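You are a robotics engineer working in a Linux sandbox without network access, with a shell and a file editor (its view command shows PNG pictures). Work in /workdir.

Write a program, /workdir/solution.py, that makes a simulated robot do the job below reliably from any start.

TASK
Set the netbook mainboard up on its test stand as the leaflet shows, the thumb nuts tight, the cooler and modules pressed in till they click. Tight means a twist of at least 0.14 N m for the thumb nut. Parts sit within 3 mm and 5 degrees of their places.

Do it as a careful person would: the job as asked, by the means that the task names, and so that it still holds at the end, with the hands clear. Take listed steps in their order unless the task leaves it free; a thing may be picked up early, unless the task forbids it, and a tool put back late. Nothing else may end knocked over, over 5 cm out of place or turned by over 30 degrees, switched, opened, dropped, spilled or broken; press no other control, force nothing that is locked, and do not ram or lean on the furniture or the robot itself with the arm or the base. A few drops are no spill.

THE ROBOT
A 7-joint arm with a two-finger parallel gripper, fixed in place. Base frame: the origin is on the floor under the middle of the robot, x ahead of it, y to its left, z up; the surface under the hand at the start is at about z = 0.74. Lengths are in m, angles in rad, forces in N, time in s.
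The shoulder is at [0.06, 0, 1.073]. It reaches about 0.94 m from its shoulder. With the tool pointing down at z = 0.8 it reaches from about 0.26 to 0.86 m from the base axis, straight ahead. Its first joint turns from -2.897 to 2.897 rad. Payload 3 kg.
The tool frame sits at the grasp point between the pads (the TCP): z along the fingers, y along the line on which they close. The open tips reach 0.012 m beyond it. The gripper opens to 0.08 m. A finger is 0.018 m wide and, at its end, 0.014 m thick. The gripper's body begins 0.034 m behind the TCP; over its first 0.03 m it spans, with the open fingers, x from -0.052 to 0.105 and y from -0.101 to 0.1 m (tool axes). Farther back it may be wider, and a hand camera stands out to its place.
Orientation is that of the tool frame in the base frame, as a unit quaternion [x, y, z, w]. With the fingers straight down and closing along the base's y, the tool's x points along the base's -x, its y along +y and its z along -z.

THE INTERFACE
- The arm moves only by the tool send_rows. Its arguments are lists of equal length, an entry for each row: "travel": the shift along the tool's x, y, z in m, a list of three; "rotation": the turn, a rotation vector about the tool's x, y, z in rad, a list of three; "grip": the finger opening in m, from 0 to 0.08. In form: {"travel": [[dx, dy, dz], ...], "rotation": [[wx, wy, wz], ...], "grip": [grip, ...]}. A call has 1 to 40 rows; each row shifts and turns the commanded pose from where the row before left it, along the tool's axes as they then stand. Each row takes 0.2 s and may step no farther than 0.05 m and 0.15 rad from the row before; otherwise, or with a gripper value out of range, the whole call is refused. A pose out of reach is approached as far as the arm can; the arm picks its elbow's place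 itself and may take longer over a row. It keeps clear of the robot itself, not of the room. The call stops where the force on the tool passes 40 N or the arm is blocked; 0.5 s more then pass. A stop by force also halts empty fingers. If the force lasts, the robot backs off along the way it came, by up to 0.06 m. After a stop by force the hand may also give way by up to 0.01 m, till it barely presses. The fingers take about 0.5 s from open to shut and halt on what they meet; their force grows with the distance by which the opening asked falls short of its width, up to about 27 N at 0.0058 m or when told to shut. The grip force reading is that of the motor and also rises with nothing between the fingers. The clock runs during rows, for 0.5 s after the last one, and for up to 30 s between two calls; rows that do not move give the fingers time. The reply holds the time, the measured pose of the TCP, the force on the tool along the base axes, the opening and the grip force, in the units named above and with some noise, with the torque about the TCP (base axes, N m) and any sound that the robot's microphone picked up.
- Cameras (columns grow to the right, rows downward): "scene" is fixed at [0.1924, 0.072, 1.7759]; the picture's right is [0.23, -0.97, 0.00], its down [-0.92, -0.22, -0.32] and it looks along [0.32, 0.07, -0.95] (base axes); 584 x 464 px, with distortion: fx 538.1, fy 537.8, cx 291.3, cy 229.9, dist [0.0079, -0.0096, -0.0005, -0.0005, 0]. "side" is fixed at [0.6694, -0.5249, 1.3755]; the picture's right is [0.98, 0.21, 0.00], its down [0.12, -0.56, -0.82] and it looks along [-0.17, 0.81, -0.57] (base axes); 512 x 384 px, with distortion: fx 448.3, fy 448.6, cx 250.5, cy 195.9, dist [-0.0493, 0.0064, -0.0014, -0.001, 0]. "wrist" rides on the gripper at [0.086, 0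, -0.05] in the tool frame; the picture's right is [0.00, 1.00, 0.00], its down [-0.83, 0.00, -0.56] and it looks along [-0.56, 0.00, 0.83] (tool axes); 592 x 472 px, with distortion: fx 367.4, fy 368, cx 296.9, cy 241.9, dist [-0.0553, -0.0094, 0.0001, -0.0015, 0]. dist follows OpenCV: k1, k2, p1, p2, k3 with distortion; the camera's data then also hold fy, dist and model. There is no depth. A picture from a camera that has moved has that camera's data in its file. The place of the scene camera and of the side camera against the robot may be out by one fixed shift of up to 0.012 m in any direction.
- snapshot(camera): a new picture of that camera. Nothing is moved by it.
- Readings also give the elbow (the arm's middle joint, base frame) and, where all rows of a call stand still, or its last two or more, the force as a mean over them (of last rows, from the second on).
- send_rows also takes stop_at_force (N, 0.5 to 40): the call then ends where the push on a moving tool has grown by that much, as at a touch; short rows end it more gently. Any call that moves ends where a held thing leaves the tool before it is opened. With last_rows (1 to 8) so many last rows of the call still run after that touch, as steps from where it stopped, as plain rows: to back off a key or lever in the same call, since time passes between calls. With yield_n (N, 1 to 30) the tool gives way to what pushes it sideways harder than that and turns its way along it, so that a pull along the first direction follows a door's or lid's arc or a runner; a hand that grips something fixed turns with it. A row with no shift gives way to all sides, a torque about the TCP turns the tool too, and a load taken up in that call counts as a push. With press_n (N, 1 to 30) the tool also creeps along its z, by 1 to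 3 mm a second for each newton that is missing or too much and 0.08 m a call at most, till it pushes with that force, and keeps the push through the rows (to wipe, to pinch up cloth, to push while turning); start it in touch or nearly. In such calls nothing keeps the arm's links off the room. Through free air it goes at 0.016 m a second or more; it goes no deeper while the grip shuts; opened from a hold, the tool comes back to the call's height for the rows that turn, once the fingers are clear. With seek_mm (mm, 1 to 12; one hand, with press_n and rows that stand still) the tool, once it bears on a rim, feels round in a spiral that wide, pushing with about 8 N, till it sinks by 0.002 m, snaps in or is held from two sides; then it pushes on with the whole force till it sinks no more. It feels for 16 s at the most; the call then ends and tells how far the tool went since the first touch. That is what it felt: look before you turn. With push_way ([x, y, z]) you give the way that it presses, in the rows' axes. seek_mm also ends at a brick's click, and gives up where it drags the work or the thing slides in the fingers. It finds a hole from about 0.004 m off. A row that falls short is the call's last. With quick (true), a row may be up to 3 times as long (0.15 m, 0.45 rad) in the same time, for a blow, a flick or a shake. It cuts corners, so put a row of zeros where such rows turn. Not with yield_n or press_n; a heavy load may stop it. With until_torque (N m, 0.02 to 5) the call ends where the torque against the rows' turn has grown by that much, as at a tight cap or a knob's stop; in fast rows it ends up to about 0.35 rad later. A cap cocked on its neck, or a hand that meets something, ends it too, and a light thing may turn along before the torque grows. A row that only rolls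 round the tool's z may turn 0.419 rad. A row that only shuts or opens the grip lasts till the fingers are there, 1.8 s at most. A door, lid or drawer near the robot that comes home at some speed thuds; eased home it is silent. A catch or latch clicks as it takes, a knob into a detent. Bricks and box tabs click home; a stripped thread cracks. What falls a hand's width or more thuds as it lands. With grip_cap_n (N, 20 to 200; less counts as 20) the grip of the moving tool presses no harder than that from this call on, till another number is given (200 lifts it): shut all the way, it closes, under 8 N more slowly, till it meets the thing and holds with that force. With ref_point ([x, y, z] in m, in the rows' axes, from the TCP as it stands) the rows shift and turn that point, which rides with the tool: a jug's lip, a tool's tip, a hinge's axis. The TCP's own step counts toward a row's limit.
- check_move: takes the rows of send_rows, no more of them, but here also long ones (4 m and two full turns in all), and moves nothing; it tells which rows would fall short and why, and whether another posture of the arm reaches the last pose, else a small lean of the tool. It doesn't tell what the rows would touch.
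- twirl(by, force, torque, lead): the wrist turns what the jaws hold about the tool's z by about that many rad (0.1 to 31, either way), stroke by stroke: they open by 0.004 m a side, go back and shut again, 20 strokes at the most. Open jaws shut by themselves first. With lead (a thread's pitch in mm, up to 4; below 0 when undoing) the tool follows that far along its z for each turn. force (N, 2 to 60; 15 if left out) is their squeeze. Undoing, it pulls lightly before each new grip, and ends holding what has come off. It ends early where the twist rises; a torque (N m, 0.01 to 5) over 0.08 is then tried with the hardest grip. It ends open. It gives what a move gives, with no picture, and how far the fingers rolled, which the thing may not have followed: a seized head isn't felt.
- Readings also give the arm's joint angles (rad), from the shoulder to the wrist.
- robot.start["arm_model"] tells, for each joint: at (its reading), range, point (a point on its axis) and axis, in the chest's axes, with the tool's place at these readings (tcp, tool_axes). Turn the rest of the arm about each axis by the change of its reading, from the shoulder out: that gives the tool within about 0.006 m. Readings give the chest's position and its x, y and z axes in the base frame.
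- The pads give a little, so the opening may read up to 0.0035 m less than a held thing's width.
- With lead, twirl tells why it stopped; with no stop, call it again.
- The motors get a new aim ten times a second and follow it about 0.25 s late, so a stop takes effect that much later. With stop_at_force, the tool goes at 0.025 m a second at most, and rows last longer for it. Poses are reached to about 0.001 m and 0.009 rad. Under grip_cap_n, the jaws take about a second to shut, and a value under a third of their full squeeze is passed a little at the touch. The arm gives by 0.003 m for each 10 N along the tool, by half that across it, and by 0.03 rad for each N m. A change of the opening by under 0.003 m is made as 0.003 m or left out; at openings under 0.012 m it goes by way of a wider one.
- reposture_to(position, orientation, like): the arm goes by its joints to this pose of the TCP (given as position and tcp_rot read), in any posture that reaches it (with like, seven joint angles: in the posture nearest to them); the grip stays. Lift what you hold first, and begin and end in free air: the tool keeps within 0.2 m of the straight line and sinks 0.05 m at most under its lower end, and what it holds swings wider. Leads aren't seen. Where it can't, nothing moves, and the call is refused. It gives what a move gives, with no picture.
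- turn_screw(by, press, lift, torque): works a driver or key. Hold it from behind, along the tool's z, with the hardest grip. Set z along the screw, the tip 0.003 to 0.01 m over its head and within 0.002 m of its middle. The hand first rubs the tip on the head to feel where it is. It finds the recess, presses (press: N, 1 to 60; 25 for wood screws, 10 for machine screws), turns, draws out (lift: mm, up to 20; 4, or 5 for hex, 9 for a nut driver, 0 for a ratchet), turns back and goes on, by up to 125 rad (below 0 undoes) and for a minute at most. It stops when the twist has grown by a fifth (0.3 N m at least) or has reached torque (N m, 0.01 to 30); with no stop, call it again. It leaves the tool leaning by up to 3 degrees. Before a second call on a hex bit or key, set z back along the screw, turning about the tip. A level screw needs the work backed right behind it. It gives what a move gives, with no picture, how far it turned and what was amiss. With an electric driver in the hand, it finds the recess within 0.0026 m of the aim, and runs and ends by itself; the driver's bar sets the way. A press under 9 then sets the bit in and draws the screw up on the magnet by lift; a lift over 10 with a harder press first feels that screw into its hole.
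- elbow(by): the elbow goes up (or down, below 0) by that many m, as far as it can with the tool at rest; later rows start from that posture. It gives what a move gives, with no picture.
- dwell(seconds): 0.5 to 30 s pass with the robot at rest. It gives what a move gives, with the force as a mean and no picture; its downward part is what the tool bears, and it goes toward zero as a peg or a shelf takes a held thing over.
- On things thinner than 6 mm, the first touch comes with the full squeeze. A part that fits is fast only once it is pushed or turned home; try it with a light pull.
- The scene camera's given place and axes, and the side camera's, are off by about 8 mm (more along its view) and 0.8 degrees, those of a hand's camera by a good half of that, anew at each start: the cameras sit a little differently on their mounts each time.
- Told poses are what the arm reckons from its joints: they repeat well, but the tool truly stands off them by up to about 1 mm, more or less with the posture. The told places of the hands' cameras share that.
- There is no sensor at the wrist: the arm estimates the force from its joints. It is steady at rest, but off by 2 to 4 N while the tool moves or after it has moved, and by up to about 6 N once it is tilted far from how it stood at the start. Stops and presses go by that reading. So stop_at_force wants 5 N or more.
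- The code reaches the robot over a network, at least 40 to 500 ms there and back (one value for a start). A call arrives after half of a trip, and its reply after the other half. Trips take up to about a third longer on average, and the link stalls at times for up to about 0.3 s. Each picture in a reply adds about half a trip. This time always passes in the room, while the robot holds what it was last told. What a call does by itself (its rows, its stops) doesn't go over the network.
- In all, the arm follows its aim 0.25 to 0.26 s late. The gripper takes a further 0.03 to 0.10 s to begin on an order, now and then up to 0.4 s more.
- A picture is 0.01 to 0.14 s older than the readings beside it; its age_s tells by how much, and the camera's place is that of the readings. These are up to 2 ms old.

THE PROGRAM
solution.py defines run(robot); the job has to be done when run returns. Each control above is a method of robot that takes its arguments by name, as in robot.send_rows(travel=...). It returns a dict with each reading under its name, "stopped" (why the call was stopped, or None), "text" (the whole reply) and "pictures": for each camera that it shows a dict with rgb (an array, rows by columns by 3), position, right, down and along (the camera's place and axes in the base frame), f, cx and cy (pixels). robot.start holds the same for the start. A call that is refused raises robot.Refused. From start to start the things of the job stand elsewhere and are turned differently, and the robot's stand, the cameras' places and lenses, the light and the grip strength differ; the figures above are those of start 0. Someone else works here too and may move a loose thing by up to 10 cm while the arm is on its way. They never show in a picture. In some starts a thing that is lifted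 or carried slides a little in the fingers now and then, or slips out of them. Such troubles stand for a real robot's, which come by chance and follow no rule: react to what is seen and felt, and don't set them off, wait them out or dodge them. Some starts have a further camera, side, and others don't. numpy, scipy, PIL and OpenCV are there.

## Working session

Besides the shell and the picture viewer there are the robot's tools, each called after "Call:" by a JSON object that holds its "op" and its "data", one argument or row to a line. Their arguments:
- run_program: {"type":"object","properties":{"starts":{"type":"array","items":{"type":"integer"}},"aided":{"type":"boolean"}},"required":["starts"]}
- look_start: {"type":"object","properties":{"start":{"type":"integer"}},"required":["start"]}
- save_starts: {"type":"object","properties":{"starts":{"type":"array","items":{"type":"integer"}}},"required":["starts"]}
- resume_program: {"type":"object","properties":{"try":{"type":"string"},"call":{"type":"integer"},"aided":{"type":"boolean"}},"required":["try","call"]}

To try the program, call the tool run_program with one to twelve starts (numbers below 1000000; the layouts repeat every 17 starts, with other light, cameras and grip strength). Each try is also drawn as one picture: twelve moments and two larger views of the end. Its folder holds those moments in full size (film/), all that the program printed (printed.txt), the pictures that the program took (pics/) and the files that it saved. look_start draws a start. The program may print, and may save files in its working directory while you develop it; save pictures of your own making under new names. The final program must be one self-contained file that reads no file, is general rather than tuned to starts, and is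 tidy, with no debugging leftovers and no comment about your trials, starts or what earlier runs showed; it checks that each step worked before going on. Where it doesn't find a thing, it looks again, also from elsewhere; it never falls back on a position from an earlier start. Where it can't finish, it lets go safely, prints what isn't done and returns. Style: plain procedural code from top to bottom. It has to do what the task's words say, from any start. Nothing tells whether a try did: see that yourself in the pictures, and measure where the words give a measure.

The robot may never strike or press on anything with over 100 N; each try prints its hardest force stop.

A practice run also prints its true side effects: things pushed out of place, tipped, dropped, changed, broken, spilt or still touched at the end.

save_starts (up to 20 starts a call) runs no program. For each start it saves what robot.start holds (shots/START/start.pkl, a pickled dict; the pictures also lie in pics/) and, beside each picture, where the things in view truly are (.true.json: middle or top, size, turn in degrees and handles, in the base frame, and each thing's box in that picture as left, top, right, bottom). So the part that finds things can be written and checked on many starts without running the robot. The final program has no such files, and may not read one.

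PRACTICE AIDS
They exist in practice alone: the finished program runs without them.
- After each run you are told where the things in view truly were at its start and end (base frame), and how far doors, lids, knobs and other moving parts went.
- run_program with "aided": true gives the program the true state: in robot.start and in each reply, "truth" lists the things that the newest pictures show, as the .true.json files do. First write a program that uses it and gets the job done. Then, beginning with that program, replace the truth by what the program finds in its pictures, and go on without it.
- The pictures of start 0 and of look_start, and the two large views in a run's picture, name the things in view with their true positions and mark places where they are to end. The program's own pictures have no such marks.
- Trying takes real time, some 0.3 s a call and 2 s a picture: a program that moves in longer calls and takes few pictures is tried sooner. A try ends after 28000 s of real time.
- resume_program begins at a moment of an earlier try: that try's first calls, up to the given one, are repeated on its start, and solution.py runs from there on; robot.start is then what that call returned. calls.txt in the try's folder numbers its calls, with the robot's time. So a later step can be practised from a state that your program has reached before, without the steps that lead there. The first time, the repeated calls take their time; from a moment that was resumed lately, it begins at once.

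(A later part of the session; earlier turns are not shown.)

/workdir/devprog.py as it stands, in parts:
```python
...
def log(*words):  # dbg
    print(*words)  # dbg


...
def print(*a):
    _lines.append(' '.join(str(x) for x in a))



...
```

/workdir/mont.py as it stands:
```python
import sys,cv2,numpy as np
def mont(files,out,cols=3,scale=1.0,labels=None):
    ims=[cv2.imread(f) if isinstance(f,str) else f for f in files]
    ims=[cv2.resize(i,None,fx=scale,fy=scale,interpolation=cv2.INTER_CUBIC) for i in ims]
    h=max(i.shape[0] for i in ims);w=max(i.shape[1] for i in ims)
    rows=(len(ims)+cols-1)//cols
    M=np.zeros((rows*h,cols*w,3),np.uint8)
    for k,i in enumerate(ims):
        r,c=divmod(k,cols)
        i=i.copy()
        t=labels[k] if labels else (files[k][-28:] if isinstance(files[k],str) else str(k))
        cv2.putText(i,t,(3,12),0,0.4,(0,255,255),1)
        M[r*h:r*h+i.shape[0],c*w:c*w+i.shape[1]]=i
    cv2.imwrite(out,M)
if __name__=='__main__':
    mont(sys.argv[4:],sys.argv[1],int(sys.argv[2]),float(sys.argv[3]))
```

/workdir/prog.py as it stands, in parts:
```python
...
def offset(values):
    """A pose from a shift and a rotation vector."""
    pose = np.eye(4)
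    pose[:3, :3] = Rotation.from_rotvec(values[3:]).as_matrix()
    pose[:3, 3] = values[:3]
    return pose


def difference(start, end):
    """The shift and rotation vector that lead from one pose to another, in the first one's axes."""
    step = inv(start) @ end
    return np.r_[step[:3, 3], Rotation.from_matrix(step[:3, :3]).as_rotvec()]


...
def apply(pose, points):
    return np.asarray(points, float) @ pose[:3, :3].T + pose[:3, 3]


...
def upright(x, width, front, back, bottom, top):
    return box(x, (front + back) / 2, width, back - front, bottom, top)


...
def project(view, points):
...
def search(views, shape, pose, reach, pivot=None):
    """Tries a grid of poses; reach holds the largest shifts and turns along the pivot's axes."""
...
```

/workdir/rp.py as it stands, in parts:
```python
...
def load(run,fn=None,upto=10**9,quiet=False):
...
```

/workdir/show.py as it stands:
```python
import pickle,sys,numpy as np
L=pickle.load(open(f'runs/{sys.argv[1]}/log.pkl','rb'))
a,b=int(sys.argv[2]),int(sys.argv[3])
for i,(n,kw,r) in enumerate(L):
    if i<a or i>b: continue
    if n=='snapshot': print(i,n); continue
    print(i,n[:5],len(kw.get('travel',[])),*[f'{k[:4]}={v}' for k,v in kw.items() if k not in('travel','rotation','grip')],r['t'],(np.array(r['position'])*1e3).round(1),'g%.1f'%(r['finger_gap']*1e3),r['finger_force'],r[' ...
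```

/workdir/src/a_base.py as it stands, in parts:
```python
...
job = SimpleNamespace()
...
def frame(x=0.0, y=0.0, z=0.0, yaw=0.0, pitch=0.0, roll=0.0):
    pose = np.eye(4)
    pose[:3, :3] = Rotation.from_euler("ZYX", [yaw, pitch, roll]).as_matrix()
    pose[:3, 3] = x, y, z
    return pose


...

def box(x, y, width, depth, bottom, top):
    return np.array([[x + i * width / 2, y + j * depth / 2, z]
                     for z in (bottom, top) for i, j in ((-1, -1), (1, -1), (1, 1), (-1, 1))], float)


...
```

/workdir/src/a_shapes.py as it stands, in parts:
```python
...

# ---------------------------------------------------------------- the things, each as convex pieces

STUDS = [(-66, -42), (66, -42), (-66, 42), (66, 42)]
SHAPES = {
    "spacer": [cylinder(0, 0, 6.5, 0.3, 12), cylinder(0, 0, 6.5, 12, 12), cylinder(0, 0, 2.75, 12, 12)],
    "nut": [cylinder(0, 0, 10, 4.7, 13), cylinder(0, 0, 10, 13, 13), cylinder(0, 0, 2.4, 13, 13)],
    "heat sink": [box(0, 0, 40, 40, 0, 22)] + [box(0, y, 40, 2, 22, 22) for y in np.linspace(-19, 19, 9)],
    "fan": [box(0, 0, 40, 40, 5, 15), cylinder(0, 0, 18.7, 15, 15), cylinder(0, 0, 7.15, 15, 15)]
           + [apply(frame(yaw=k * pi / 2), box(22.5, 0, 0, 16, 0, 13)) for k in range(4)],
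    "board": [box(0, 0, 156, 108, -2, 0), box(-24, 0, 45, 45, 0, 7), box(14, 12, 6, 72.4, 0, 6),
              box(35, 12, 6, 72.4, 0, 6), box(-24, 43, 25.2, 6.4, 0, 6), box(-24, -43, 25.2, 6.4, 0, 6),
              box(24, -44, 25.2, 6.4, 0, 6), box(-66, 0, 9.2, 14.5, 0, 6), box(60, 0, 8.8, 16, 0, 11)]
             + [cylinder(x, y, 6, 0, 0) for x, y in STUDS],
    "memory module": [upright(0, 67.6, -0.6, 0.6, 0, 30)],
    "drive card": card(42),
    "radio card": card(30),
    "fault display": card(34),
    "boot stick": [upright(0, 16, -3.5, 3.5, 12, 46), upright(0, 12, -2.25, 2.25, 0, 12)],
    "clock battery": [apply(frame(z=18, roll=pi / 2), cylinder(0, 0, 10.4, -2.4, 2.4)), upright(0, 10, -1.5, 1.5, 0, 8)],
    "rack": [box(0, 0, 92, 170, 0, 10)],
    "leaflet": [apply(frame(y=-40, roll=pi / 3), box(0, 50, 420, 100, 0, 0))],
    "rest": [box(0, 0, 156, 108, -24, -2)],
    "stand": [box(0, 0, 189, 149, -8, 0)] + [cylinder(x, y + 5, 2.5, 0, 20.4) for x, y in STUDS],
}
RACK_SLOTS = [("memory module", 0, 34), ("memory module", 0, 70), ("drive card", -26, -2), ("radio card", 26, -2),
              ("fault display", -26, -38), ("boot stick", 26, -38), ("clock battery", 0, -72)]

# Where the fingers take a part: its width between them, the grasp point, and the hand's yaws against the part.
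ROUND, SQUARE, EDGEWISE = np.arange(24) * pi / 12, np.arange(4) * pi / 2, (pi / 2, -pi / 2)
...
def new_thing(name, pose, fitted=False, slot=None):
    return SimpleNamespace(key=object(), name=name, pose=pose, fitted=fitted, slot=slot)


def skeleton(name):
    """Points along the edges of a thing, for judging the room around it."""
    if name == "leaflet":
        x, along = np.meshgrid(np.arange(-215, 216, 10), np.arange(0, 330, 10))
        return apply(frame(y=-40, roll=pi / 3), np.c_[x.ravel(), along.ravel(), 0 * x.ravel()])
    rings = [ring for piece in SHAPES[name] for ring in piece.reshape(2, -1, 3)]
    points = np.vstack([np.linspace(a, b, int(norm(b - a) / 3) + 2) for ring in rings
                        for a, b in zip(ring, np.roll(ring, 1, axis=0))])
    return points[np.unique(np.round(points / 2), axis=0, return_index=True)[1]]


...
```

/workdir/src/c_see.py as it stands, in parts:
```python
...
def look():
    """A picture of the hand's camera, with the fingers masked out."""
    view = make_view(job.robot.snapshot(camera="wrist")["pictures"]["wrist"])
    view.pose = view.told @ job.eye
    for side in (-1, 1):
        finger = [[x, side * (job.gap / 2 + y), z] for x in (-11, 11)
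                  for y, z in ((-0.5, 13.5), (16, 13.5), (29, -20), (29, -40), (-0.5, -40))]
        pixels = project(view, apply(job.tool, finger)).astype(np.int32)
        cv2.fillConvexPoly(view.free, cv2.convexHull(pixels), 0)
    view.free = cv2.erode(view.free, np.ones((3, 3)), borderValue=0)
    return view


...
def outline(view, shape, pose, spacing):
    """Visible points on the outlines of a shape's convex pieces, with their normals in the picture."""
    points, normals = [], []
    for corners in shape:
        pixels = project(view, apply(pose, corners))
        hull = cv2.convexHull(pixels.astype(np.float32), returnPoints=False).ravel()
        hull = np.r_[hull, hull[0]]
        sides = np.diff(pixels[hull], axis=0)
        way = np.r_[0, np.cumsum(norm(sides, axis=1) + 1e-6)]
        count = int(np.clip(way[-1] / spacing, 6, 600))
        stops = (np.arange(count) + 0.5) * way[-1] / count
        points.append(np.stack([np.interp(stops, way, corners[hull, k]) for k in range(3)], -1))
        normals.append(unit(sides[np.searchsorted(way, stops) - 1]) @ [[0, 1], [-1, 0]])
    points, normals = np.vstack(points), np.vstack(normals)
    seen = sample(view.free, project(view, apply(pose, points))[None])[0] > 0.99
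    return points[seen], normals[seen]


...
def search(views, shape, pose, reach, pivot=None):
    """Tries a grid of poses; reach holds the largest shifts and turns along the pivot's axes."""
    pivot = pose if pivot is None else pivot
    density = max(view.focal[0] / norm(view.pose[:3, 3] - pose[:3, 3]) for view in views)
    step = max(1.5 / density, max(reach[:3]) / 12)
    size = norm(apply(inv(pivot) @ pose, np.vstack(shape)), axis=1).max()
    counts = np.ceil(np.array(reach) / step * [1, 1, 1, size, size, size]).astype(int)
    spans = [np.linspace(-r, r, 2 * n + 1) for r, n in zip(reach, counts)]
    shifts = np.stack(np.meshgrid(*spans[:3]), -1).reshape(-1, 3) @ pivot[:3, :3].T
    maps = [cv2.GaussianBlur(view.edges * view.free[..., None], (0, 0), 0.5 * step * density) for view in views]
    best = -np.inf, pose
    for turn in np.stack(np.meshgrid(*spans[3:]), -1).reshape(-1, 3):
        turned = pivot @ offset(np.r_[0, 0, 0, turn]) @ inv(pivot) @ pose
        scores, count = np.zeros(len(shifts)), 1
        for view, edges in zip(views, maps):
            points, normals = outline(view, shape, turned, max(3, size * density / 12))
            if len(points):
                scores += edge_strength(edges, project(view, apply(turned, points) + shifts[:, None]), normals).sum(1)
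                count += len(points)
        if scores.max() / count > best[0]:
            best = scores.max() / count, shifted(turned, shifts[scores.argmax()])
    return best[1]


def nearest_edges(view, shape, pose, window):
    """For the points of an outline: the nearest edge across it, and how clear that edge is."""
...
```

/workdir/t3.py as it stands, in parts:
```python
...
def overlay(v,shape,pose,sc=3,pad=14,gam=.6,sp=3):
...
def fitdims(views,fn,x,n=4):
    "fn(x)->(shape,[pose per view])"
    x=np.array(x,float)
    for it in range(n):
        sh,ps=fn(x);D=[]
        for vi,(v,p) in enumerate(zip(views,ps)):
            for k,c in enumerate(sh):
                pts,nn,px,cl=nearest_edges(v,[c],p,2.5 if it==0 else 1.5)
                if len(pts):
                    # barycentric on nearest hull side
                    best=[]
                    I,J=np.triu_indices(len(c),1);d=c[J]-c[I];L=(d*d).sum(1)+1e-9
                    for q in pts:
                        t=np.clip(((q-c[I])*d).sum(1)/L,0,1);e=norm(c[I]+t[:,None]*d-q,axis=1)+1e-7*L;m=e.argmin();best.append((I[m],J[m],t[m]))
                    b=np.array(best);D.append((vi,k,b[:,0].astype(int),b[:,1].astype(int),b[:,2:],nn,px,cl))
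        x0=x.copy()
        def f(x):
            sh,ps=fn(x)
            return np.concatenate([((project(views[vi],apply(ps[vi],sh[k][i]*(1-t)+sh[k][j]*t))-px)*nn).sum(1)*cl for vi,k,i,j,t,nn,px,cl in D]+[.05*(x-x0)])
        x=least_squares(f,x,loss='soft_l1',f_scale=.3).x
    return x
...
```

```bash
cd /workdir && cat > t9.py <<'E'
import json,glob,numpy as np,pickle
from devprog import frame,apply,inv
np.set_printoptions(precision=1,suppress=True,linewidth=200)
for s in sorted(glob.glob('shots/*'),key=lambda s:int(s.split('/')[1])):
    T={}
    for f in glob.glob(s+'/pics/*.true.json'):
        J=json.load(open(f));J=J if isinstance(J,list) else J.get('things',J)
        for t in J: T[(t['name'],tuple(t['centre']))]=t
    T=list(T.values())
    rk=[t for t in T if 'foam' in t['name']]
    it=[t for t in T if t['name'] in('memory module','drive card','radio card','fault code display','boot stick','clock battery')]
    print(s[6:],len(rk),[(t['name'][:3],t['tilt'],t['yaw']) for t in it])
for run in ('023_start19','023_start22'):
    L=pickle.load(open(f'runs/{run}/log.pkl','rb'));last={}
    for i,(n,k,r) in enumerate(L):
        for t in r.get('truth',[]):
            if t['name'] in('drive card','radio card','fault code display','boot stick','clock battery','large foam holder'):
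                s=(tuple(t['centre']),t['tilt'],t['yaw'])
                if last.get(t['name'])!=s and t['centre'][2]<.768 and r.get('finger_force',0)<8: print(run[-2:],i,t['name'],s,t['size'])
                last[t['name']]=s
E
python3 t9.py | cut -c1-200 | head -70
```

```text
0 0 [('mem', 3, -126.0), ('mem', 3, -126.0), ('dri', 3, -36.0), ('rad', 3, -36.0), ('fau', 3, -36.0)]
1 0 [('mem', 3, -131.0), ('mem', 3, -131.0), ('dri', 3, -41.0), ('rad', 3, -41.0), ('fau', 3, -41.0)]
2 0 [('mem', 3, -134.0), ('mem', 3, -134.0), ('dri', 3, -44.0), ('rad', 3, -44.0), ('fau', 3, -44.0)]
3 0 [('mem', 3, -154.0), ('mem', 3, -154.0), ('dri', 3, -64.0), ('rad', 3, -64.0), ('fau', 3, -64.0)]
4 0 [('mem', 3, -137.0), ('mem', 3, -137.0), ('dri', 3, -47.0), ('rad', 3, -47.0), ('fau', 3, -47.0)]
5 0 [('mem', 3, -135.0), ('mem', 3, -135.0), ('dri', 3, -46.0), ('rad', 3, -45.0), ('fau', 3, -45.0)]
6 0 [('mem', 3, -128.0), ('mem', 3, -128.0), ('dri', 3, -38.0), ('rad', 3, -38.0), ('fau', 3, -38.0)]
7 0 [('mem', 3, -131.0), ('mem', 3, -131.0), ('dri', 3, -41.0), ('rad', 3, -41.0), ('fau', 3, -41.0)]
8 0 [('mem', 3, -135.0), ('mem', 3, -135.0), ('dri', 3, -45.0), ('rad', 3, -45.0), ('fau', 3, -45.0)]
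9 0 [('mem', 3, -130.0), ('mem', 3, -130.0), ('dri', 3, -40.0), ('rad', 3, -40.0), ('fau', 3, -40.0)]
10 0 [('mem', 3, -137.0), ('mem', 3, -137.0), ('dri', 3, -47.0), ('rad', 3, -47.0), ('fau', 3, -47.0)]
11 0 [('mem', 3, -130.0), ('mem', 3, -130.0), ('dri', 3, -40.0), ('rad', 3, -40.0), ('fau', 3, -40.0)]
12 0 [('mem', 3, -135.0), ('mem', 3, -135.0), ('dri', 3, -45.0), ('rad', 3, -45.0), ('fau', 3, -45.0)]
13 0 [('mem', 3, -137.0), ('mem', 3, -137.0), ('dri', 3, -47.0), ('rad', 3, -47.0), ('fau', 3, -47.0)]
14 0 [('mem', 3, -136.0), ('mem', 3, -136.0), ('dri', 3, -46.0), ('rad', 3, -46.0), ('fau', 3, -46.0)]
15 0 [('mem', 3, -177.0), ('mem', 3, -177.0), ('dri', 3, -87.0), ('rad', 3, -87.0), ('fau', 3, -87.0)]
16 0 [('mem', 3, -133.0), ('mem', 3, -133.0), ('dri', 3, -43.0), ('rad', 3, -43.0), ('fau', 3, -43.0)]
19 0 drive card ((0.738, 0.198, 0.765), 3, -44.0) [0.022, 0.003, 0.042]
19 0 radio card ((0.776, 0.163, 0.759), 3, -44.0) [0.022, 0.003, 0.03]
19 0 fault code display ((0.714, 0.172, 0.761), 3, -44.0) [0.022, 0.003, 0.034]
22 0 drive card ((0.693, 0.191, 0.765), 3, -46.0) [0.022, 0.003, 0.042]
22 0 radio card ((0.73, 0.154, 0.759), 3, -45.0) [0.022, 0.003, 0.03]
22 0 fault code display ((0.667, 0.166, 0.761), 3, -45.0) [0.022, 0.003, 0.034]
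```

```bash
cd /workdir && cat > t9.py <<'E'
import pickle,builtins
from t3 import *
pr=builtins.print
H=pickle.load(open('tmp/holds.pkl','rb'))
def remask(v):
    v.free=np.ones_like(v.free)
    for side in (-1,1):
        finger=[[x,side*(v.gap/2+y),z] for x in (5,11) for y,z in ((0.5,13.5),(16,13.5),(29,-20),(29,-40),(0.5,-40))]
        cv2.fillConvexPoly(v.free,cv2.convexHull(project(v,apply(v.tool,finger)).astype(np.int32)),0)
for r,n,v,e in H: remask(v)
ims=[]
def sel(name,calls): return [(v,e) for r,n,v,e in H if n==name and v.call in calls]
def cardshape(h,x):
    wt,ht,wc,zb,zt=x
    return [upright(0,22,-.6,.6,ht,h),upright(0,wt,-.6,.6,0,ht),upright(0,wc,-2.4,-2.4,zb,h-zt)]
for name,h,calls,x0 in (('drive card',42,(695,497),[20,7,19.7,8,2.5]),('radio card',30,(717,519,737,744),[20,7,19.7,9,3])):
    S=[]
    for v,e in sel(name,calls):
        p=search([v],cardshape(h,x0),e,(7,0,5,0,.45,0),v.tool);S.append((v,p));pr(v.call,difference(v.tool,p@inv(e)@v.tool)*[1,1,1,57,57,57])
    vs=[v for v,e in S]
    def fn(x): return cardshape(h,x[:5]),[v.tool@offset(np.r_[x[5+4*i],x[6+4*i],x[7+4*i],0,x[8+4*i]/57,0])@inv(v.tool)@e for i,(v,e) in enumerate(S)]
    x=fitdims(vs,fn,x0+[0,0,0,0]*len(S),6);pr(name,x.round(2))
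    sh,ps=fn(x);ims+=[overlay(v,sh,p,440) for v,p in zip(vs,ps)]
    for (v,e),p in zip(sel(name,calls),ps): pr(v.call,apply(inv(e)@p,(0,-.9,h/2)),np.degrees(np.arccos(p[2,2])).round(1))
mont(ims,'tmp/a.png',3,1)
E
python3 t9.py
```

```text
695 [ 0.  -0.  -1.1  0.  -3.8  0. ]
497 [ 0.6  0.  -0.   0.  -2.7  0. ]
drive card [20.1  7.3 19.7  9.   2.6  0.7 -0.1 -0.1  0.7  0.8  0.3 -0.4 -0.3]
695 [ 0.1 -0.9 22.3] 3.0
497 [-0.3 -1.6 21.4] 3.0
717 [-0.6  0.  -1.1 -0.  -3.5  0. ]
737 [-5.8  0.   3.3  0.  14.1  0. ]
744 [-5.8 -0.   3.9 -0.  11.5 -0. ]
519 [ 1.2  0.  -2.2  0.  -1.2 -0. ]
radio card [21.4  7.4 19.6  9.   2.2  1.5  0.1 -0.6 -2.1  1.5  0.2 -0.2 -2.4 -0.4 -0.   0.1  1.2  0.   0.2 -0.1 -0.6]
717 [-0.1 -0.8 16.7] 5.8
737 [-0.2  1.6 12.3] 11.8
744 [ 0.   3.3 11.5] 9.2
519 [-0.2 -1.8 17.3] 2.1
```

View /workdir/tmp/a.png

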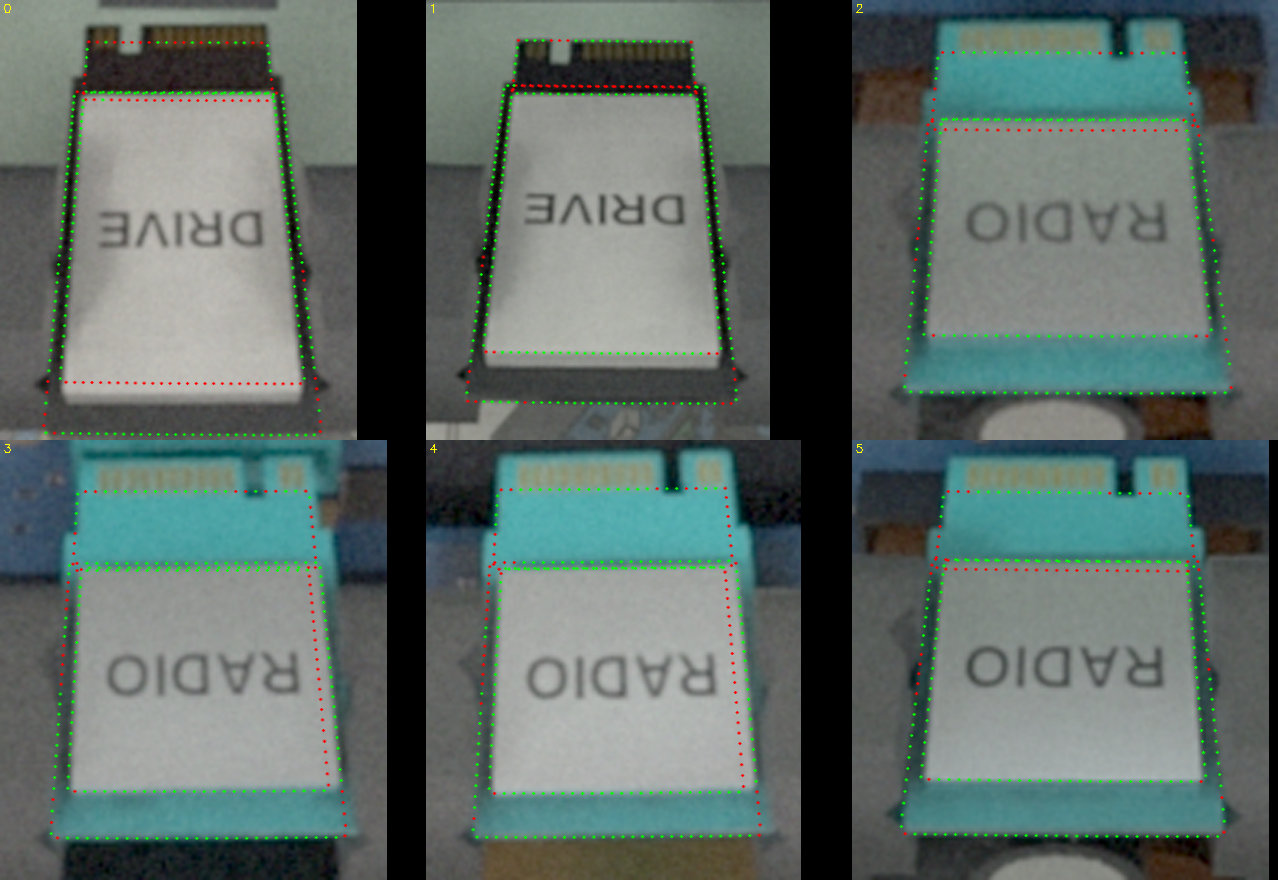

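```bash
cd /workdir && python3 show.py 023_start22 374 388 t | cut -c1-170; python3 show.py 023_start22 401 432 t | cut -c1-190;  python3 show.py 023_start19 696 707 t | cut -c1-170
```

```text
374 send_ 1 stop=8 1003.6 [545.2 323.5 801.7] g40.0 21.8 [1.1, 0.0, -0.1] [-0.1, 0.15, 0.05]  
375 send_ 2 stop=8 1004.7 [545.1 323.5 798.4] g40.0 22.5 [1.6, 0.7, 0.2] [-0.02, 0.28, 0.07]  
376 send_ 13 stop=7 1008.0 [546. 324. 787.] g40.0 22.3 [3.6, 1.4, 4.4] [0.02, 0.18, 0.05]  
377 send_ 1 1009.4 [545.9 323.9 787. ] g40.0 33.1 [2.1, 1.6, 4.4] [-0.06, 0.15, -0.02]  
378 send_ 1 1010.3 [545.9 323.9 787. ] g40.0 32.9 [1.4, 1.2, 6.5] [-0.08, 0.17, -0.02]  
379 send_ 1 1011.2 [545.9 323.9 786.9] g40.0 32.4 [0.1, 0.4, 10.5] [-0.09, 0.2, -0.04]  
380 send_ 1 1012.1 [546.  324.1 786.9] g40.0 33.3 [-0.7, -0.1, 12.9] [-0.11, 0.2, -0.05]  
381 send_ 1 1013.0 [546.2 324.2 786.8] g40.0 32.9 [-1.5, -0.6, 15.3] [-0.12, 0.23, 0.0]  
382 send_ 1 1013.9 [546.3 324.2 786.8] g40.0 32.7 [-2.7, -1.4, 17.6] [-0.12, 0.25, 0.02]  
383 send_ 1 1014.8 [546.3 324.3 786.8] g40.0 32.8 [-4.5, -2.1, 20.2] [-0.14, 0.13, 0.19]  
384 send_ 1 1015.7 [546.  324.1 786. ] g40.0 33.2 [-4.6, -3.1, 21.1] [0.1, 0.07, 0.14]  snap
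385 send_ 1 1016.6 [546.  324.1 786. ] g40.0 33.1 [1.8, 1.1, 5.0] [0.2, -0.05, 0.15]  
386 send_ 1 1018.1 [546.  324.1 785.9] g47.0 0.0 [0.8, -0.5, 1.4] [0.04, 0.04, 0.07]  
387 send_ 7 1020.2 [544.7 323.7 838.6] g47.0 0.0 [2.0, 0.0, 0.9] [-0.04, 0.29, 0.0]  
388 snapshot
401 send_ 2 stop=8 1047.1 [545.1 323.1 812.9] g44.5 19.2 [0.4, -0.1, 0.4] [-0.1, 0.17, 0.12]  
402 send_ 3 stop=8 1048.4 [545.  323.2 809.7] g44.5 18.9 [0.3, 0.1, 3.0] [-0.01, 0.1, 0.06]  
403 send_ 13 stop=7 1051.8 [545.9 324.2 799.1] g44.5 19.3 [-1.2, -0.3, -0.5] [-0.2, 0.27, 0.01] stopped in row 13: the force on the tool changed by as much  
404 send_ 1 1053.3 [546.1 324.3 800.2] g44.0 32.4 [1.0, 2.2, -0.5] [-0.23, 0.22, 0.07]  
405 send_ 1 1054.2 [545.7 323.9 799. ] g44.0 32.1 [-0.7, -0.3, 0.7] [-0.05, 0.1, -0.03]  
406 send_ 1 1055.0 [545.7 323.8 798.9] g44.0 32.3 [-0.8, 0.0, 2.7] [-0.06, 0.05, -0.04]  
407 send_ 1 1056.0 [545.8 323.9 798.6] g44.0 32.2 [-2.1, -1.1, 5.6] [0.0, -0.04, 0.02]  
408 send_ 1 1056.8 [545.8 324.1 797.8] g44.0 32.3 [-2.8, -1.0, 7.2] [-0.07, -0.14, -0.02]  
409 send_ 1 1057.7 [545.8 324.1 797.7] g44.0 32.3 [-4.0, -1.8, 9.6] [-0.07, -0.18, -0.04]  
410 send_ 1 1058.6 [545.9 324.2 797.7] g44.0 32.1 [-5.1, -2.4, 11.9] [-0.08, -0.21, -0.05]  
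411 send_ 1 1059.5 [545.9 324.2 797.6] g44.0 32.3 [-5.9, -3.0, 14.0] [-0.07, -0.22, -0.05]  
412 send_ 1 1060.4 [546.  324.3 797.6] g44.0 32.4 [-6.6, -3.5, 16.2] [-0.06, -0.18, -0.06]  
413 send_ 1 1061.3 [546.  324.3 797.6] g44.0 32.0 [-8.0, -4.5, 20.2] [-0.09, -0.13, -0.04]  
414 send_ 1 1062.2 [546.  324.3 797.5] g44.0 32.2 [-9.2, -5.2, 22.9] [-0.1, -0.14, -0.05]  
415 send_ 1 1063.1 [546.  324.3 797.5] g44.0 31.9 [-10.0, -5.8, 25.2] [-0.11, -0.1, -0.06]  
416 send_ 1 1064.0 [546.  324.3 797.5] g44.0 32.3 [-10.5, -6.3, 27.2] [-0.11, -0.06, -0.04]  
417 send_ 1 1064.9 [546.  324.3 797.4] g44.0 32.1 [-11.3, -6.6, 29.5] [-0.15, -0.06, -0.04]  
418 send_ 7 1067.0 [546.4 323.8 809.8] g44.0 32.4 [2.0, 0.0, 1.5] [-0.2, 0.23, 0.02]  
419 snapshot
420 send_ 1 stop=8 1068.4 [546.  322.9 812.4] g44.0 32.1 [0.4, 0.5, -0.7] [-0.11, 0.11, 0.01]  
421 send_ 3 stop=8 1069.7 [545.9 323.5 809.3] g44.0 31.8 [0.7, -1.2, 1.3] [0.11, 0.15, 0.05]  
422 send_ 13 stop=7 1073.2 [545.6 323.6 797.6] g44.0 32.3 [-0.4, -0.1, 0.2] [0.06, -0.01, 0.23] stopped in row 13: the force on the tool changed by as much  
423 send_ 2 pres=8 seek=5 push=[0.05120507813671071, 0.001588916359043114, 0.9986868955372438] 1080.3 [545.1 322.9 797.4] g44.0 32.1 [0.9, 0.0, 4.4] [-0.2, 0.25, 0.05] stopped in row 2: it s
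424 send_ 1 1081.2 [545.1 323.2 797.5] g44.0 32.1 [1.0, 0.2, 2.8] [-0.19, 0.24, 0.05]  
425 send_ 1 1082.1 [545.1 323.2 797.5] g44.0 31.9 [1.0, 0.3, 2.6] [-0.19, 0.24, 0.05]  
426 send_ 1 1083.2 [545.1 323.2 797.5] g52.0 0.1 [1.0, 0.3, 2.4] [-0.19, 0.23, 0.05]  snap
427 send_ 7 1085.2 [545.1 323.3 853. ] g52.0 0.0 [-0.4, -0.7, 0.2] [-0.02, 0.07, 0.04]  
428 snapshot
429 send_ 7 1087.9 [736.5 196.9 832.4] g79.0 0.0 [2.0, -0.7, 1.8] [0.08, 0.28, 0.1]  
430 snapshot
431 send_ 2 1089.5 [736.9 197.2 814. ] g79.0 0.1 [1.5, 0.3, 1.6] [-0.07, 0.24, 0.02]  
432 send_ 12 stop=8 1092.6 [737.8 198.3 768.2] g79.0 0.1 [0.7, 0.4, 1.2] [0.02, 0.19, 0.1]  
696 send_ 2 stop=8 1684.7 [611.5 391.1 810.1] g21.9 17.6 [-0.4, 1.3, -1.1] [-0.12, 0.11, 0.02]  
697 send_ 3 stop=8 1686.2 [611.6 391.  807.3] g21.9 17.7 [-0.5, 2.5, -0.7] [-0.2, 0.04, 0.05]  
698 send_ 13 stop=7 1689.9 [611.9 391.2 795.4] g21.9 17.8 [0.2, 2.7, 1.4] [-0.1, 0.17, 0.07] stopped in row 13: the force on the tool changed by as much  
699 send_ 1 1691.0 [611.9 391.1 795.5] g21.9 35.6 [0.2, 2.8, 0.4] [-0.12, 0.17, 0.07]  
700 send_ 1 1692.0 [611.9 391.1 795.1] g21.9 35.9 [-1.0, 2.2, 3.0] [-0.19, 0.17, 0.04]  
701 send_ 1 1693.1 [612.  391.1 795. ] g21.9 35.7 [-1.7, 1.5, 4.9] [-0.18, 0.2, 0.04]  
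702 send_ 1 1694.1 [612.1 391.3 794.8] g21.9 35.7 [-2.5, 1.0, 7.1] [-0.2, 0.23, 0.02]  
703 send_ 1 1695.2 [612.1 391.3 794.2] g21.9 36.1 [-4.4, 0.4, 7.7] [-0.06, 0.09, -0.09]  snap
704 send_ 1 1696.2 [612.2 391.1 794. ] g21.9 35.6 [-1.7, 1.5, -1.6] [-0.07, -0.17, 0.08]  
705 send_ 1 1697.8 [612.1 391.1 794.1] g29.1 0.1 [0.5, 1.6, -1.7] [0.01, 0.21, 0.11]  
706 send_ 7 1700.0 [612.2 391.2 848.9] g29.1 0.0 [-1.0, 2.5, -1.0] [-0.21, 0.01, 0.02]  
707 snapshot
```

```bash
cd /workdir && python3 - <<'E'
import pickle
L=pickle.load(open('runs/023_start22/log.pkl','rb'))
for i in (384,423,426): print(i,L[i][2].get('heard'),L[i][2]['text'][:700].replace('\n',' | '),'\n')
for i in list(range(399,429)):
    r=L[i][2]
    if 'truth' in r: print(i,[(t['name'][:6],t['centre'],t['tilt'],t['yaw']) for t in r['truth'] if 'fan' in t['name'] or 'sink' in t['name']])
E
python3 show.py 023_start19 609 626 | cut -c1-150; grep -A9 '^fan' runs/023_start{19,22}/out.txt | cut -c20-190
```

```text
384 snap t: 1015.7 | position: [0.546, 0.3241, 0.786] | tcp_rot: [-0.378, 0.926, -0.001, -0.003] | ft_force: [-4.6, -3.1, 21.1] | ft_torque: [0.1, 0.07, 0.14] | finger_gap: 0.04 | finger_force: 33.2 | joint angles: [0.656, 0.583, -0.065, 2.063, 0.068, 0.506, -0.232] | elbow: [0.2558, 0.1439, 1.291] | joints allow a turn about the tool's z of: [2.967, -4.014] | chest position: [-0.0005, -0.0004, 1.073] | chest axes: [[1.0, 0.0, 0.0005], [0.0, 1.0, 0.0003], [-0.0005, -0.0003, 1.0]] | heard: snap 

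423 pop t: 1080.3 | position: [0.5451, 0.3229, 0.7974] | tcp_rot: [-0.376, 0.926, 0.013, 0.029] | ft_force: [0.9, 0.0, 4.4] | mean force: [-0.91, 0.32, 8.38] | ft_torque: [-0.2, 0.25, 0.05] | finger_gap: 0.044 | finger_force: 32.1 | joint angles: [0.466, 0.543, 0.112, 2.126, -0.106, 0.417, -0.117] | elbow: [0.2639, 0.1129, 1.3009] | joints allow a turn about the tool's z of: [2.967, -4.189] | the tool went since the first touch: [-0.0005, -0.0008, -0.0001] | chest position: [0.0001, -0.0, 1.0729] | chest axes: [[1.0, 0.0, 0.0], [0.0, 1.0, 0.0], [0.0, 0.0, 1.0]] | heard: pop | stopped in row 2: it sank and bears again, or is held from two sides; the commanded pose is now the measured one 

426 snap t: 1083.2 | position: [0.5451, 0.3232, 0.7975] | tcp_rot: [-0.376, 0.926, 0.013, 0.029] | ft_force: [1.0, 0.3, 2.4] | mean force: [0.94, 0.23, 2.47] | ft_torque: [-0.19, 0.23, 0.05] | finger_gap: 0.052 | finger_force: 0.1 | joint angles: [0.466, 0.543, 0.112, 2.126, -0.106, 0.417, -0.117] | elbow: [0.2639, 0.1129, 1.3009] | joints allow a turn about the tool's z of: [2.967, -4.189] | chest position: [0.0001, -0.0, 1.0729] | chest axes: [[1.0, 0.0, 0.0], [0.0, 1.0, 0.0], [0.0, 0.0, 1.0]] | heard: snap 

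399 [('copper', [0.546, 0.324, 0.775], 0, -46.0), ('clip-o', [0.546, 0.325, 0.807], 0, -135.0)]
400 [('copper', [0.546, 0.324, 0.775], 0, -46.0), ('clip-o', [0.546, 0.325, 0.807], 0, -135.0)]
401 [('copper', [0.546, 0.324, 0.775], 0, -46.0), ('clip-o', [0.546, 0.324, 0.804], 0, -135.0)]
402 [('copper', [0.546, 0.324, 0.775], 0, -46.0), ('clip-o', [0.546, 0.324, 0.801], 0, -135.0)]
403 [('copper', [0.546, 0.324, 0.775], 0, -46.0), ('clip-o', [0.546, 0.325, 0.791], 4, -136.0)]
404 [('copper', [0.546, 0.324, 0.775], 0, -46.0), ('clip-o', [0.546, 0.325, 0.792], 4, -136.0)]
405 [('copper', [0.546, 0.324, 0.775], 0, -46.0), ('clip-o', [0.546, 0.324, 0.791], 4, -136.0)]
406 [('copper', [0.546, 0.324, 0.775], 0, -46.0), ('clip-o', [0.546, 0.324, 0.791], 4, -136.0)]
407 [('copper', [0.546, 0.324, 0.775], 0, -46.0), ('clip-o', [0.546, 0.324, 0.79], 4, -136.0)]
408 [('copper', [0.546, 0.324, 0.775], 0, -46.0), ('clip-o', [0.546, 0.324, 0.789], 4, -136.0)]
409 [('copper', [0.546, 0.324, 0.775], 0, -46.0), ('clip-o', [0.546, 0.325, 0.789], 4, -136.0)]
410 [('copper', [0.546, 0.324, 0.775], 0, -46.0), ('clip-o', [0.546, 0.325, 0.789], 4, -136.0)]
411 [('copper', [0.546, 0.324, 0.775], 0, -46.0), ('clip-o', [0.546, 0.325, 0.789], 4, -136.0)]
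412 [('copper', [0.546, 0.324, 0.775], 0, -46.0), ('clip-o', [0.546, 0.325, 0.789], 3, -136.0)]
413 [('copper', [0.546, 0.324, 0.775], 0, -46.0), ('clip-o', [0.546, 0.325, 0.789], 3, -136.0)]
414 [('copper', [0.546, 0.324, 0.775], 0, -46.0), ('clip-o', [0.546, 0.325, 0.789], 3, -136.0)]
415 [('copper', [0.546, 0.324, 0.775], 0, -46.0), ('clip-o', [0.546, 0.325, 0.789], 3, -136.0)]
416 [('copper', [0.546, 0.324, 0.775], 0, -46.0), ('clip-o', [0.546, 0.325, 0.789], 3, -136.0)]
417 [('copper', [0.546, 0.324, 0.775], 0, -46.0), ('clip-o', [0.546, 0.325, 0.789], 3, -136.0)]
418 [('copper', [0.546, 0.324, 0.775], 0, -46.0), ('clip-o', [0.546, 0.324, 0.802], 3, -136.0)]
419 [('copper', [0.546, 0.324, 0.775], 0, -46.0), ('clip-o', [0.546, 0.324, 0.802], 3, -136.0)]
420 [('copper', [0.546, 0.324, 0.775], 0, -46.0), ('clip-o', [0.546, 0.324, 0.804], 1, -135.0)]
421 [('copper', [0.546, 0.324, 0.775], 0, -46.0), ('clip-o', [0.546, 0.324, 0.801], 1, -135.0)]
422 [('copper', [0.546, 0.324, 0.775], 0, -46.0), ('clip-o', [0.546, 0.324, 0.79], 1, -135.0)]
423 [('copper', [0.546, 0.324, 0.775], 0, -45.0), ('clip-o', [0.546, 0.324, 0.789], 0, -136.0)]
424 [('copper', [0.546, 0.324, 0.775], 0, -46.0), ('clip-o', [0.546, 0.324, 0.789], 0, -136.0)]
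425 [('copper', [0.546, 0.324, 0.775], 0, -46.0), ('clip-o', [0.546, 0.324, 0.789], 0, -136.0)]
426 [('copper', [0.546, 0.324, 0.775], 0, -46.0), ('clip-o', [0.546, 0.324, 0.789], 0, -136.0)]
427 [('copper', [0.546, 0.324, 0.775], 0, -46.0), ('clip-o', [0.546, 0.324, 0.789], 0, -136.0)]
428 [('copper', [0.546, 0.324, 0.775], 0, -46.0), ('clip-o', [0.546, 0.324, 0.789], 0, -136.0)]
609 send_ 1 stop=8 1551.7 [580.8 360.9 811.9] g44.4 18.2 [-0.2, 1.3, -0.4]   
610 send_ 2 stop=8 1552.9 [581.  360.7 809.3] g44.4 17.8 [2.1, 1.8, -0.6]   
611 send_ 13 stop=7 1556.4 [580.8 360.5 797.8] g44.4 17.6 [-1.0, 1.7, 0.4]  stopped in row 13: the force on the tool changed by as much  
612 send_ 1 1557.7 [580.8 360.5 797.8] g44.1 34.9 [-0.6, 1.9, 0.2]   
613 send_ 1 1558.7 [580.8 360.5 797.8] g44.1 34.8 [-0.9, 1.5, 2.6]   
614 send_ 1 1559.7 [580.8 360.4 797.7] g44.1 34.9 [-1.8, 1.0, 4.7]   
615 send_ 1 1560.7 [580.8 360.4 797.7] g44.1 35.4 [-2.5, 0.3, 7.0]   
616 send_ 1 1561.8 [580.8 360.4 797.6] g44.1 35.0 [-3.9, -0.7, 11.2]   
617 send_ 1 1562.8 [580.9 360.4 797.6] g44.1 34.7 [-4.9, -1.3, 13.3]   
618 send_ 1 1563.8 [580.9 360.4 797.6] g44.1 34.7 [-5.4, -1.6, 15.2]   
619 send_ 1 1564.8 [580.9 360.4 797.5] g44.1 34.7 [-6.3, -2.0, 16.9]   
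620 send_ 1 1565.9 [580.9 360.4 797.5] g44.1 35.1 [-7.0, -2.7, 18.9]   
621 send_ 1 1566.9 [580.9 360.4 797.4] g44.1 34.9 [-8.8, -3.6, 23.8]   
622 send_ 1 1568.0 [580.7 360.2 796.6] g44.1 34.8 [-10.5, -5.4, 24.7]   snap
623 send_ 1 1569.1 [580.6 360.2 796.6] g44.1 35.1 [-0.8, 1.8, 0.6]   
624 send_ 1 1570.3 [580.6 360.2 796.6] g52.2 0.1 [-0.8, 2.0, 0.0]   
625 send_ 7 1572.6 [581.  360.6 852.3] g52.2 0.0 [-2.0, 2.5, -1.8]   
626 snapshot
t.txt:fan t 1527 call 597
t.txt-  sight fan [ 0.2  0.4 -0.1  0.   0.  -0.4] fit 0.39
t.txt-  grasp tilt 0.0 spin -0.50 open 57 direct True q [0.44, 0.447, -0.188, 2.154, 0.152, 0.559, 0.387]
t.txt-  close [-0.2  0.   0.1  0.   0.   0.1] fit 0.34 tool [-0.   0.5  0.1]
t.txt-  gap 44.4 17.5 [ 0.1  0.1  0.3  0.1 -0.2  0.3]
t.txt-  hold near [-0.6 -0.1  0.3  0.1  0.   0.1] 0.33 far [-0.8 -0.1  0.4  0.1 -0.   0.1] 0.33
t.txt-  lower err [-0.3 -0.5] end [0.1 0.3 1.5] F [-1.0, 1.7, 0.4] True
t.txt-  press [0.1 0.1 0.3] [-10.5, -5.4, 24.7] True
t.txt-  seated [ 0.1  0.5  0.9  0.4 -0.2 -0. ] fit 0.31
t.txt-memory module t 1573 call 627

t.txt:fan t 1020 call 389
t.txt-  sight fan [0.8 0.6 0.2 0.  0.  0.2] fit 0.41
t.txt-  grasp tilt 0.0 spin -1.05 open 57 direct True q [0.304, 0.714, -0.312, 1.703, 0.29, 0.775, 0.883]
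t.txt-  close [-0.2  0.1 -0.3  0.   0.  -0. ] fit 0.38 tool [0.3 0.2 0. ]
t.txt-  gap 44.5 19.1 [-0.5  0.   0.2  0.1 -0.2  0.2]
t.txt-  hold near [ 0.1  0.3 -0.   0.1 -0.2 -0.1] 0.36 far [ 0.1  0.3 -0.   0.1 -0.2 -0.1] 0.36
t.txt-  lower err [0.8 0.3] end [0.1 0.7 3. ] F [-1.2, -0.3, -0.5] True
t.txt-  press [0.3 0.9 1.3] [-11.3, -6.6, 29.5] False
t.txt-  hold near [-0.   0.2 -0.4 -0.1  2.9  0.2] 0.36 far [ 0.2  0.2 -0.6  0.   3.4  0.2] 0.37
t.txt-  lower err [ 0.  -0.1] end [-0.3  0.2  2. ] F [-0.4, -0.1, 0.2] True
```

```bash
cd /workdir
cp -r src src_old4 && python3 - <<'E'
import re
p='src/a_base.py';s=open(p).read()
i=s.index('def box(');s=s[:i]+'''def prism(outline, bottom, top):
    """A solid as two rings of corners; the outline runs counter-clockwise."""
    return np.array([[[x, y, z] for x, y in outline] for z in (bottom, top)], float)


def box(x, y, width, depth, bottom, top):
    return prism([(x + i * width / 2, y + j * depth / 2) for i, j in ((-1, -1), (1, -1), (1, 1), (-1, 1))], bottom, top)


def cylinder(x, y, radius, bottom, top):
    return prism([(x + radius * np.cos(a), y + radius * np.sin(a)) for a in np.arange(24) * pi / 12], bottom, top)


def patch(x, y, width, depth, level):
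    """A flat face, which shows from above only."""
    return box(x, y, width, depth, level, level)[1]


def disc(x, y, radius, level):
    return cylinder(x, y, radius, level, level)[1]


def both_faces(solid):
    return [solid[1], solid[0, ::-1]]


def stood_up(*pieces):
    """Pieces that were drawn lying on their backs, raised to face along -y."""
    return [apply(frame(roll=pi / 2), piece) for piece in pieces]


def card(height, notch, *faces):
    outline = [(-10, 0), (notch - 1, 0), (notch - 1, 3.5), (notch + 1, 3.5), (notch + 1, 0), (10, 0),
               (10, 7.3), (11, 7.3), (11, height), (-11, height), (-11, 7.3), (-10, 7.3)]
    return stood_up(*both_faces(prism(outline, -0.6, 0.6)), *faces)


def corners_of(shape):
    return np.vstack([piece.reshape(-1, 3) for piece in shape])


'''
open(p,'w').write(s)
p='src/a_shapes.py';s=open(p).read()
i=s.index('SHAPES = {');j=s.index('RACK_SLOTS')
s=s[:i]+'''SHAPES = {
    "spacer": [cylinder(0, 0, 6.5, 0.3, 12), *both_faces(cylinder(0, 0, 6.5, 0, 12)),
               *both_faces(cylinder(0, 0, 2.75, 0, 12))],
    "nut": [cylinder(0, 0, 10, 4.7, 13), *both_faces(cylinder(0, 0, 10, 4.7, 13)),
            *both_faces(cylinder(0, 0, 2.4, 0, 13)), disc(0, 0, 6, 0)[::-1]],
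    "heat sink": [box(0, 0, 40, 40, 0, 22)] + [patch(0, y, 40, 2, 22) for y in np.linspace(-19, 19, 9)],
    "fan": [box(0, 0, 40, 40, 5, 15), disc(0, 0, 18.7, 15), disc(0, 0, 7.15, 15)]
           + [apply(frame(yaw=k * pi / 2), box(22.5, 0, 0, 16, 0, 13)) for k in range(4)],
    "board": [box(0, 0, 156, 108, -2, 0), box(-24, 0, 45, 45, 0, 7), box(14, 12, 6, 72.4, 0, 6),
              box(35, 12, 6, 72.4, 0, 6), box(-24, 43, 25.2, 6.4, 0, 6), box(-24, -43, 25.2, 6.4, 0, 6),
              box(24, -44, 25.2, 6.4, 0, 6), box(-66, 0, 9.2, 14.5, 0, 6), box(60, 0, 8.8, 16, 0, 11)]
             + [disc(x, y, 6, 0) for x, y in STUDS],
    "memory module": stood_up(*both_faces(box(0, 15, 67.6, 30, -0.6, 0.6)), patch(-14.5, 19, 29.3, 12.4, 1.8),
                              patch(9, 19, 11, 16.5, 1.7), patch(24.3, 19, 11, 16.5, 1.7)),
    "drive card": card(42, 5.5, patch(0, 24.5, 19.7, 30, 2.4)),
    "radio card": card(30, -5.5, patch(0, 19, 19.7, 16, 2.4)),
    "fault display": card(34, 0, patch(0, 21, 19.7, 18, 2.4)),
    "boot stick": stood_up(box(0, 29, 16, 34, -3.5, 3.5), box(0, 6, 12, 12, -2.25, 2.25)),
    "clock battery": stood_up(cylinder(0, 18, 10.4, -2.4, 2.4), box(0, 4, 10, 8, -1.5, 1.5)),
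    "rack": [box(0, 0, 92, 170, 0, 10)],
    "leaflet": [apply(frame(y=-40, roll=pi / 3), box(0, 50, 420, 100, 0, 0))],
    "rest": [box(0, 0, 156, 108, -24, -2)],
    "stand": [box(0, 0, 189, 149, -8, 0)] + [cylinder(x, y + 5, 2.5, 0, 20.4) for x, y in STUDS],
}
'''+s[j:]
s=s.replace("each as convex pieces","each as solids and faces")
s=s.replace("key=object(), ","")
s=s.replace("for ring in piece.reshape(2, -1, 3)]","for ring in piece.reshape(-1, *piece.shape[-2:])]")
open(p,'w').write(s)
p='src/c_see.py';s=open(p).read()
s=s.replace('''    for corners in shape:
        pixels = project(view, apply(pose, corners))
        hull = cv2.convexHull(pixels.astype(np.float32), returnPoints=False).ravel()
        hull = np.r_[hull, hull[0]]
''','''    for piece in shape:
        corners = piece.reshape(-1, 3)
        pixels = project(view, apply(pose, corners)).astype(np.float32)
        if piece.ndim == 2 and cv2.contourArea(pixels, oriented=True) > 0:
            continue
        hull = np.arange(len(piece)) if piece.ndim == 2 else cv2.convexHull(pixels, returnPoints=False).ravel()
        hull = np.r_[hull, hull[0]]
''')
s=s.replace('''    points, normals = [], []
    for piece''','''    points, normals = [np.zeros((1, 3))], [np.zeros((1, 2))]
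    for piece''')
s=s.replace("outlines of a shape's convex pieces","outlines of a shape's pieces")
s=s.replace("np.vstack(shape)","corners_of(shape)")
s=s.replace('''        finger = [[x, side * (job.gap / 2 + y), z] for x in (-11, 11)
                  for y, z in ((-0.5, 13.5), (16, 13.5), (29, -20), (29, -40), (-0.5, -40))]''','''        finger = [[x, side * (job.gap / 2 + y), z] for x in (-11 if job.held is None else 5, 11)
                  for y, z in ((0, 13.5), (16, 13.5), (29, -20), (29, -40), (0, -40))]''')
open(p,'w').write(s)
E
sed -i 's/np.vstack(SHAPES/corners_of(SHAPES/' t9.py; ./build; cat > t9.py <<'E'
import pickle,builtins
from t3 import *
pr=builtins.print
H=pickle.load(open('tmp/holds.pkl','rb'))
def remask(v):
    v.free=np.ones_like(v.free)
    for side in (-1,1):
        finger=[[x,side*(v.gap/2+y),z] for x in (5,11) for y,z in ((0.5,13.5),(16,13.5),(29,-20),(29,-40),(0.5,-40))]
        cv2.fillConvexPoly(v.free,cv2.convexHull(project(v,apply(v.tool,finger)).astype(np.int32)),0)
for r,n,v,e in H: remask(v)
ims=[]
def sel(name,calls): return [(v,e) for r,n,v,e in H if n==name and v.call in calls]
for name,h,calls,x0 in (('drive card',42,(695,497),[5.5,19.7,9.5,2.5]),('radio card',30,(717,519,737,744),[-5.5,19.7,11.5,3])):
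    cardshape=lambda h,x: card(h,x[0],patch(0,(x[2]+h-x[3])/2,x[1],h-x[3]-x[2],2.4))
    S=[]
    for v,e in sel(name,calls):
        p=search([v],cardshape(h,x0),e,(7,0,5,0,.45,0),v.tool);S.append((v,p));pr(v.call,difference(v.tool,p@inv(e)@v.tool)*[1,1,1,57,57,57])
    vs=[v for v,e in S]
    def fn(x): return cardshape(h,x[:4]),[v.tool@offset(np.r_[x[4+4*i],x[5+4*i],x[6+4*i],0,x[7+4*i]/57,0])@inv(v.tool)@e for i,(v,e) in enumerate(S)]
    x=fitdims(vs,fn,x0+[0,0,0,0]*len(S),6);pr(name,x.round(2))
    sh,ps=fn(x);ims+=[overlay(v,sh,p,400) for v,p in zip(vs,ps)]
    for (v,e),p in zip(sel(name,calls),ps): pr(v.call,apply(inv(e)@p,(0,-.9,h/2)),np.degrees(np.arccos(p[2,2])).round(1))
mont(ims,'tmp/a.png',3,1)
E
python3 - <<'E'
s=open('t3.py').read()
s=s.replace("pts,nn,px,cl=nearest_edges(v,[c],p,2.5 if it==0 else 1.5)","pts,nn,px,cl=nearest_edges(v,[c],p,2.5 if it==0 else 1.5);c=c.reshape(-1,3)").replace("sh[k][i]*(1-t)+sh[k][j]*t","sh[k].reshape(-1,3)[i]*(1-t)+sh[k].reshape(-1,3)[j]*t")
open('t3.py','w').write(s)
E
python3 t9.py
```

```text
Traceback (most recent call last):
  File "/workdir/t9.py", line 2, in <module>
    from t3 import *
  File "/workdir/t3.py", line 2, in <module>
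    from devprog import *
  File "/workdir/devprog.py", line 149, in <module>
    "drive card": card(42, 5.5, patch(0, 24.5, 19.7, 30, 2.4)),
                  ~~~~^^^^^^^^^^^^^^^^^^^^^^^^^^^^^^^^^^^^^^^^
TypeError: card() takes 1 positional argument but 3 were given
```

```bash
cd /workdir && python3 - <<'E'
p='src/a_shapes.py';s=open(p).read()
s=s[s.index('# -----'):];open(p,'w').write(s)
E
./build && python3 t9.py
```

```text
695 [-0.6 -0.  -1.1 -0.   2.8  0. ]
497 [-1.7  0.   0.6  0.   0.   0. ]
drive card [ 5.  19.7 10.1  1.9  0.1 -0.1  0.1  0.4  3.1  0.3 -1.4 -2. ]
695 [ 0.1 -1.1 22. ] 3.4
497 [-0.3 -1.8 21.8] 2.0
717 [-0.6  0.  -1.1 -0.   5.8 -0. ]
737 [-4.1  0.   3.3  0.  25.6  0. ]
744 [-1.8 -0.   2.8 -0.  24.4 -0. ]
519 [ 0.6  0.  -2.2 -0.   9.8 -0. ]
radio card [-5.  19.4 10.4  3.   1.4  0.1 -0.7 -1.5  0.5  0.2 -0.3 -0.1  0.1  0.3 -0.1  0.3  0.1  0.2  0.   0.3]
717 [-0.1 -2.5 17. ] 4.2
737 [-0.2 -1.  13.5] 25.7
744 [-0.4 -2.2 14.6] 21.2
519 [-0.2 -3.4 17.4] 9.9
```

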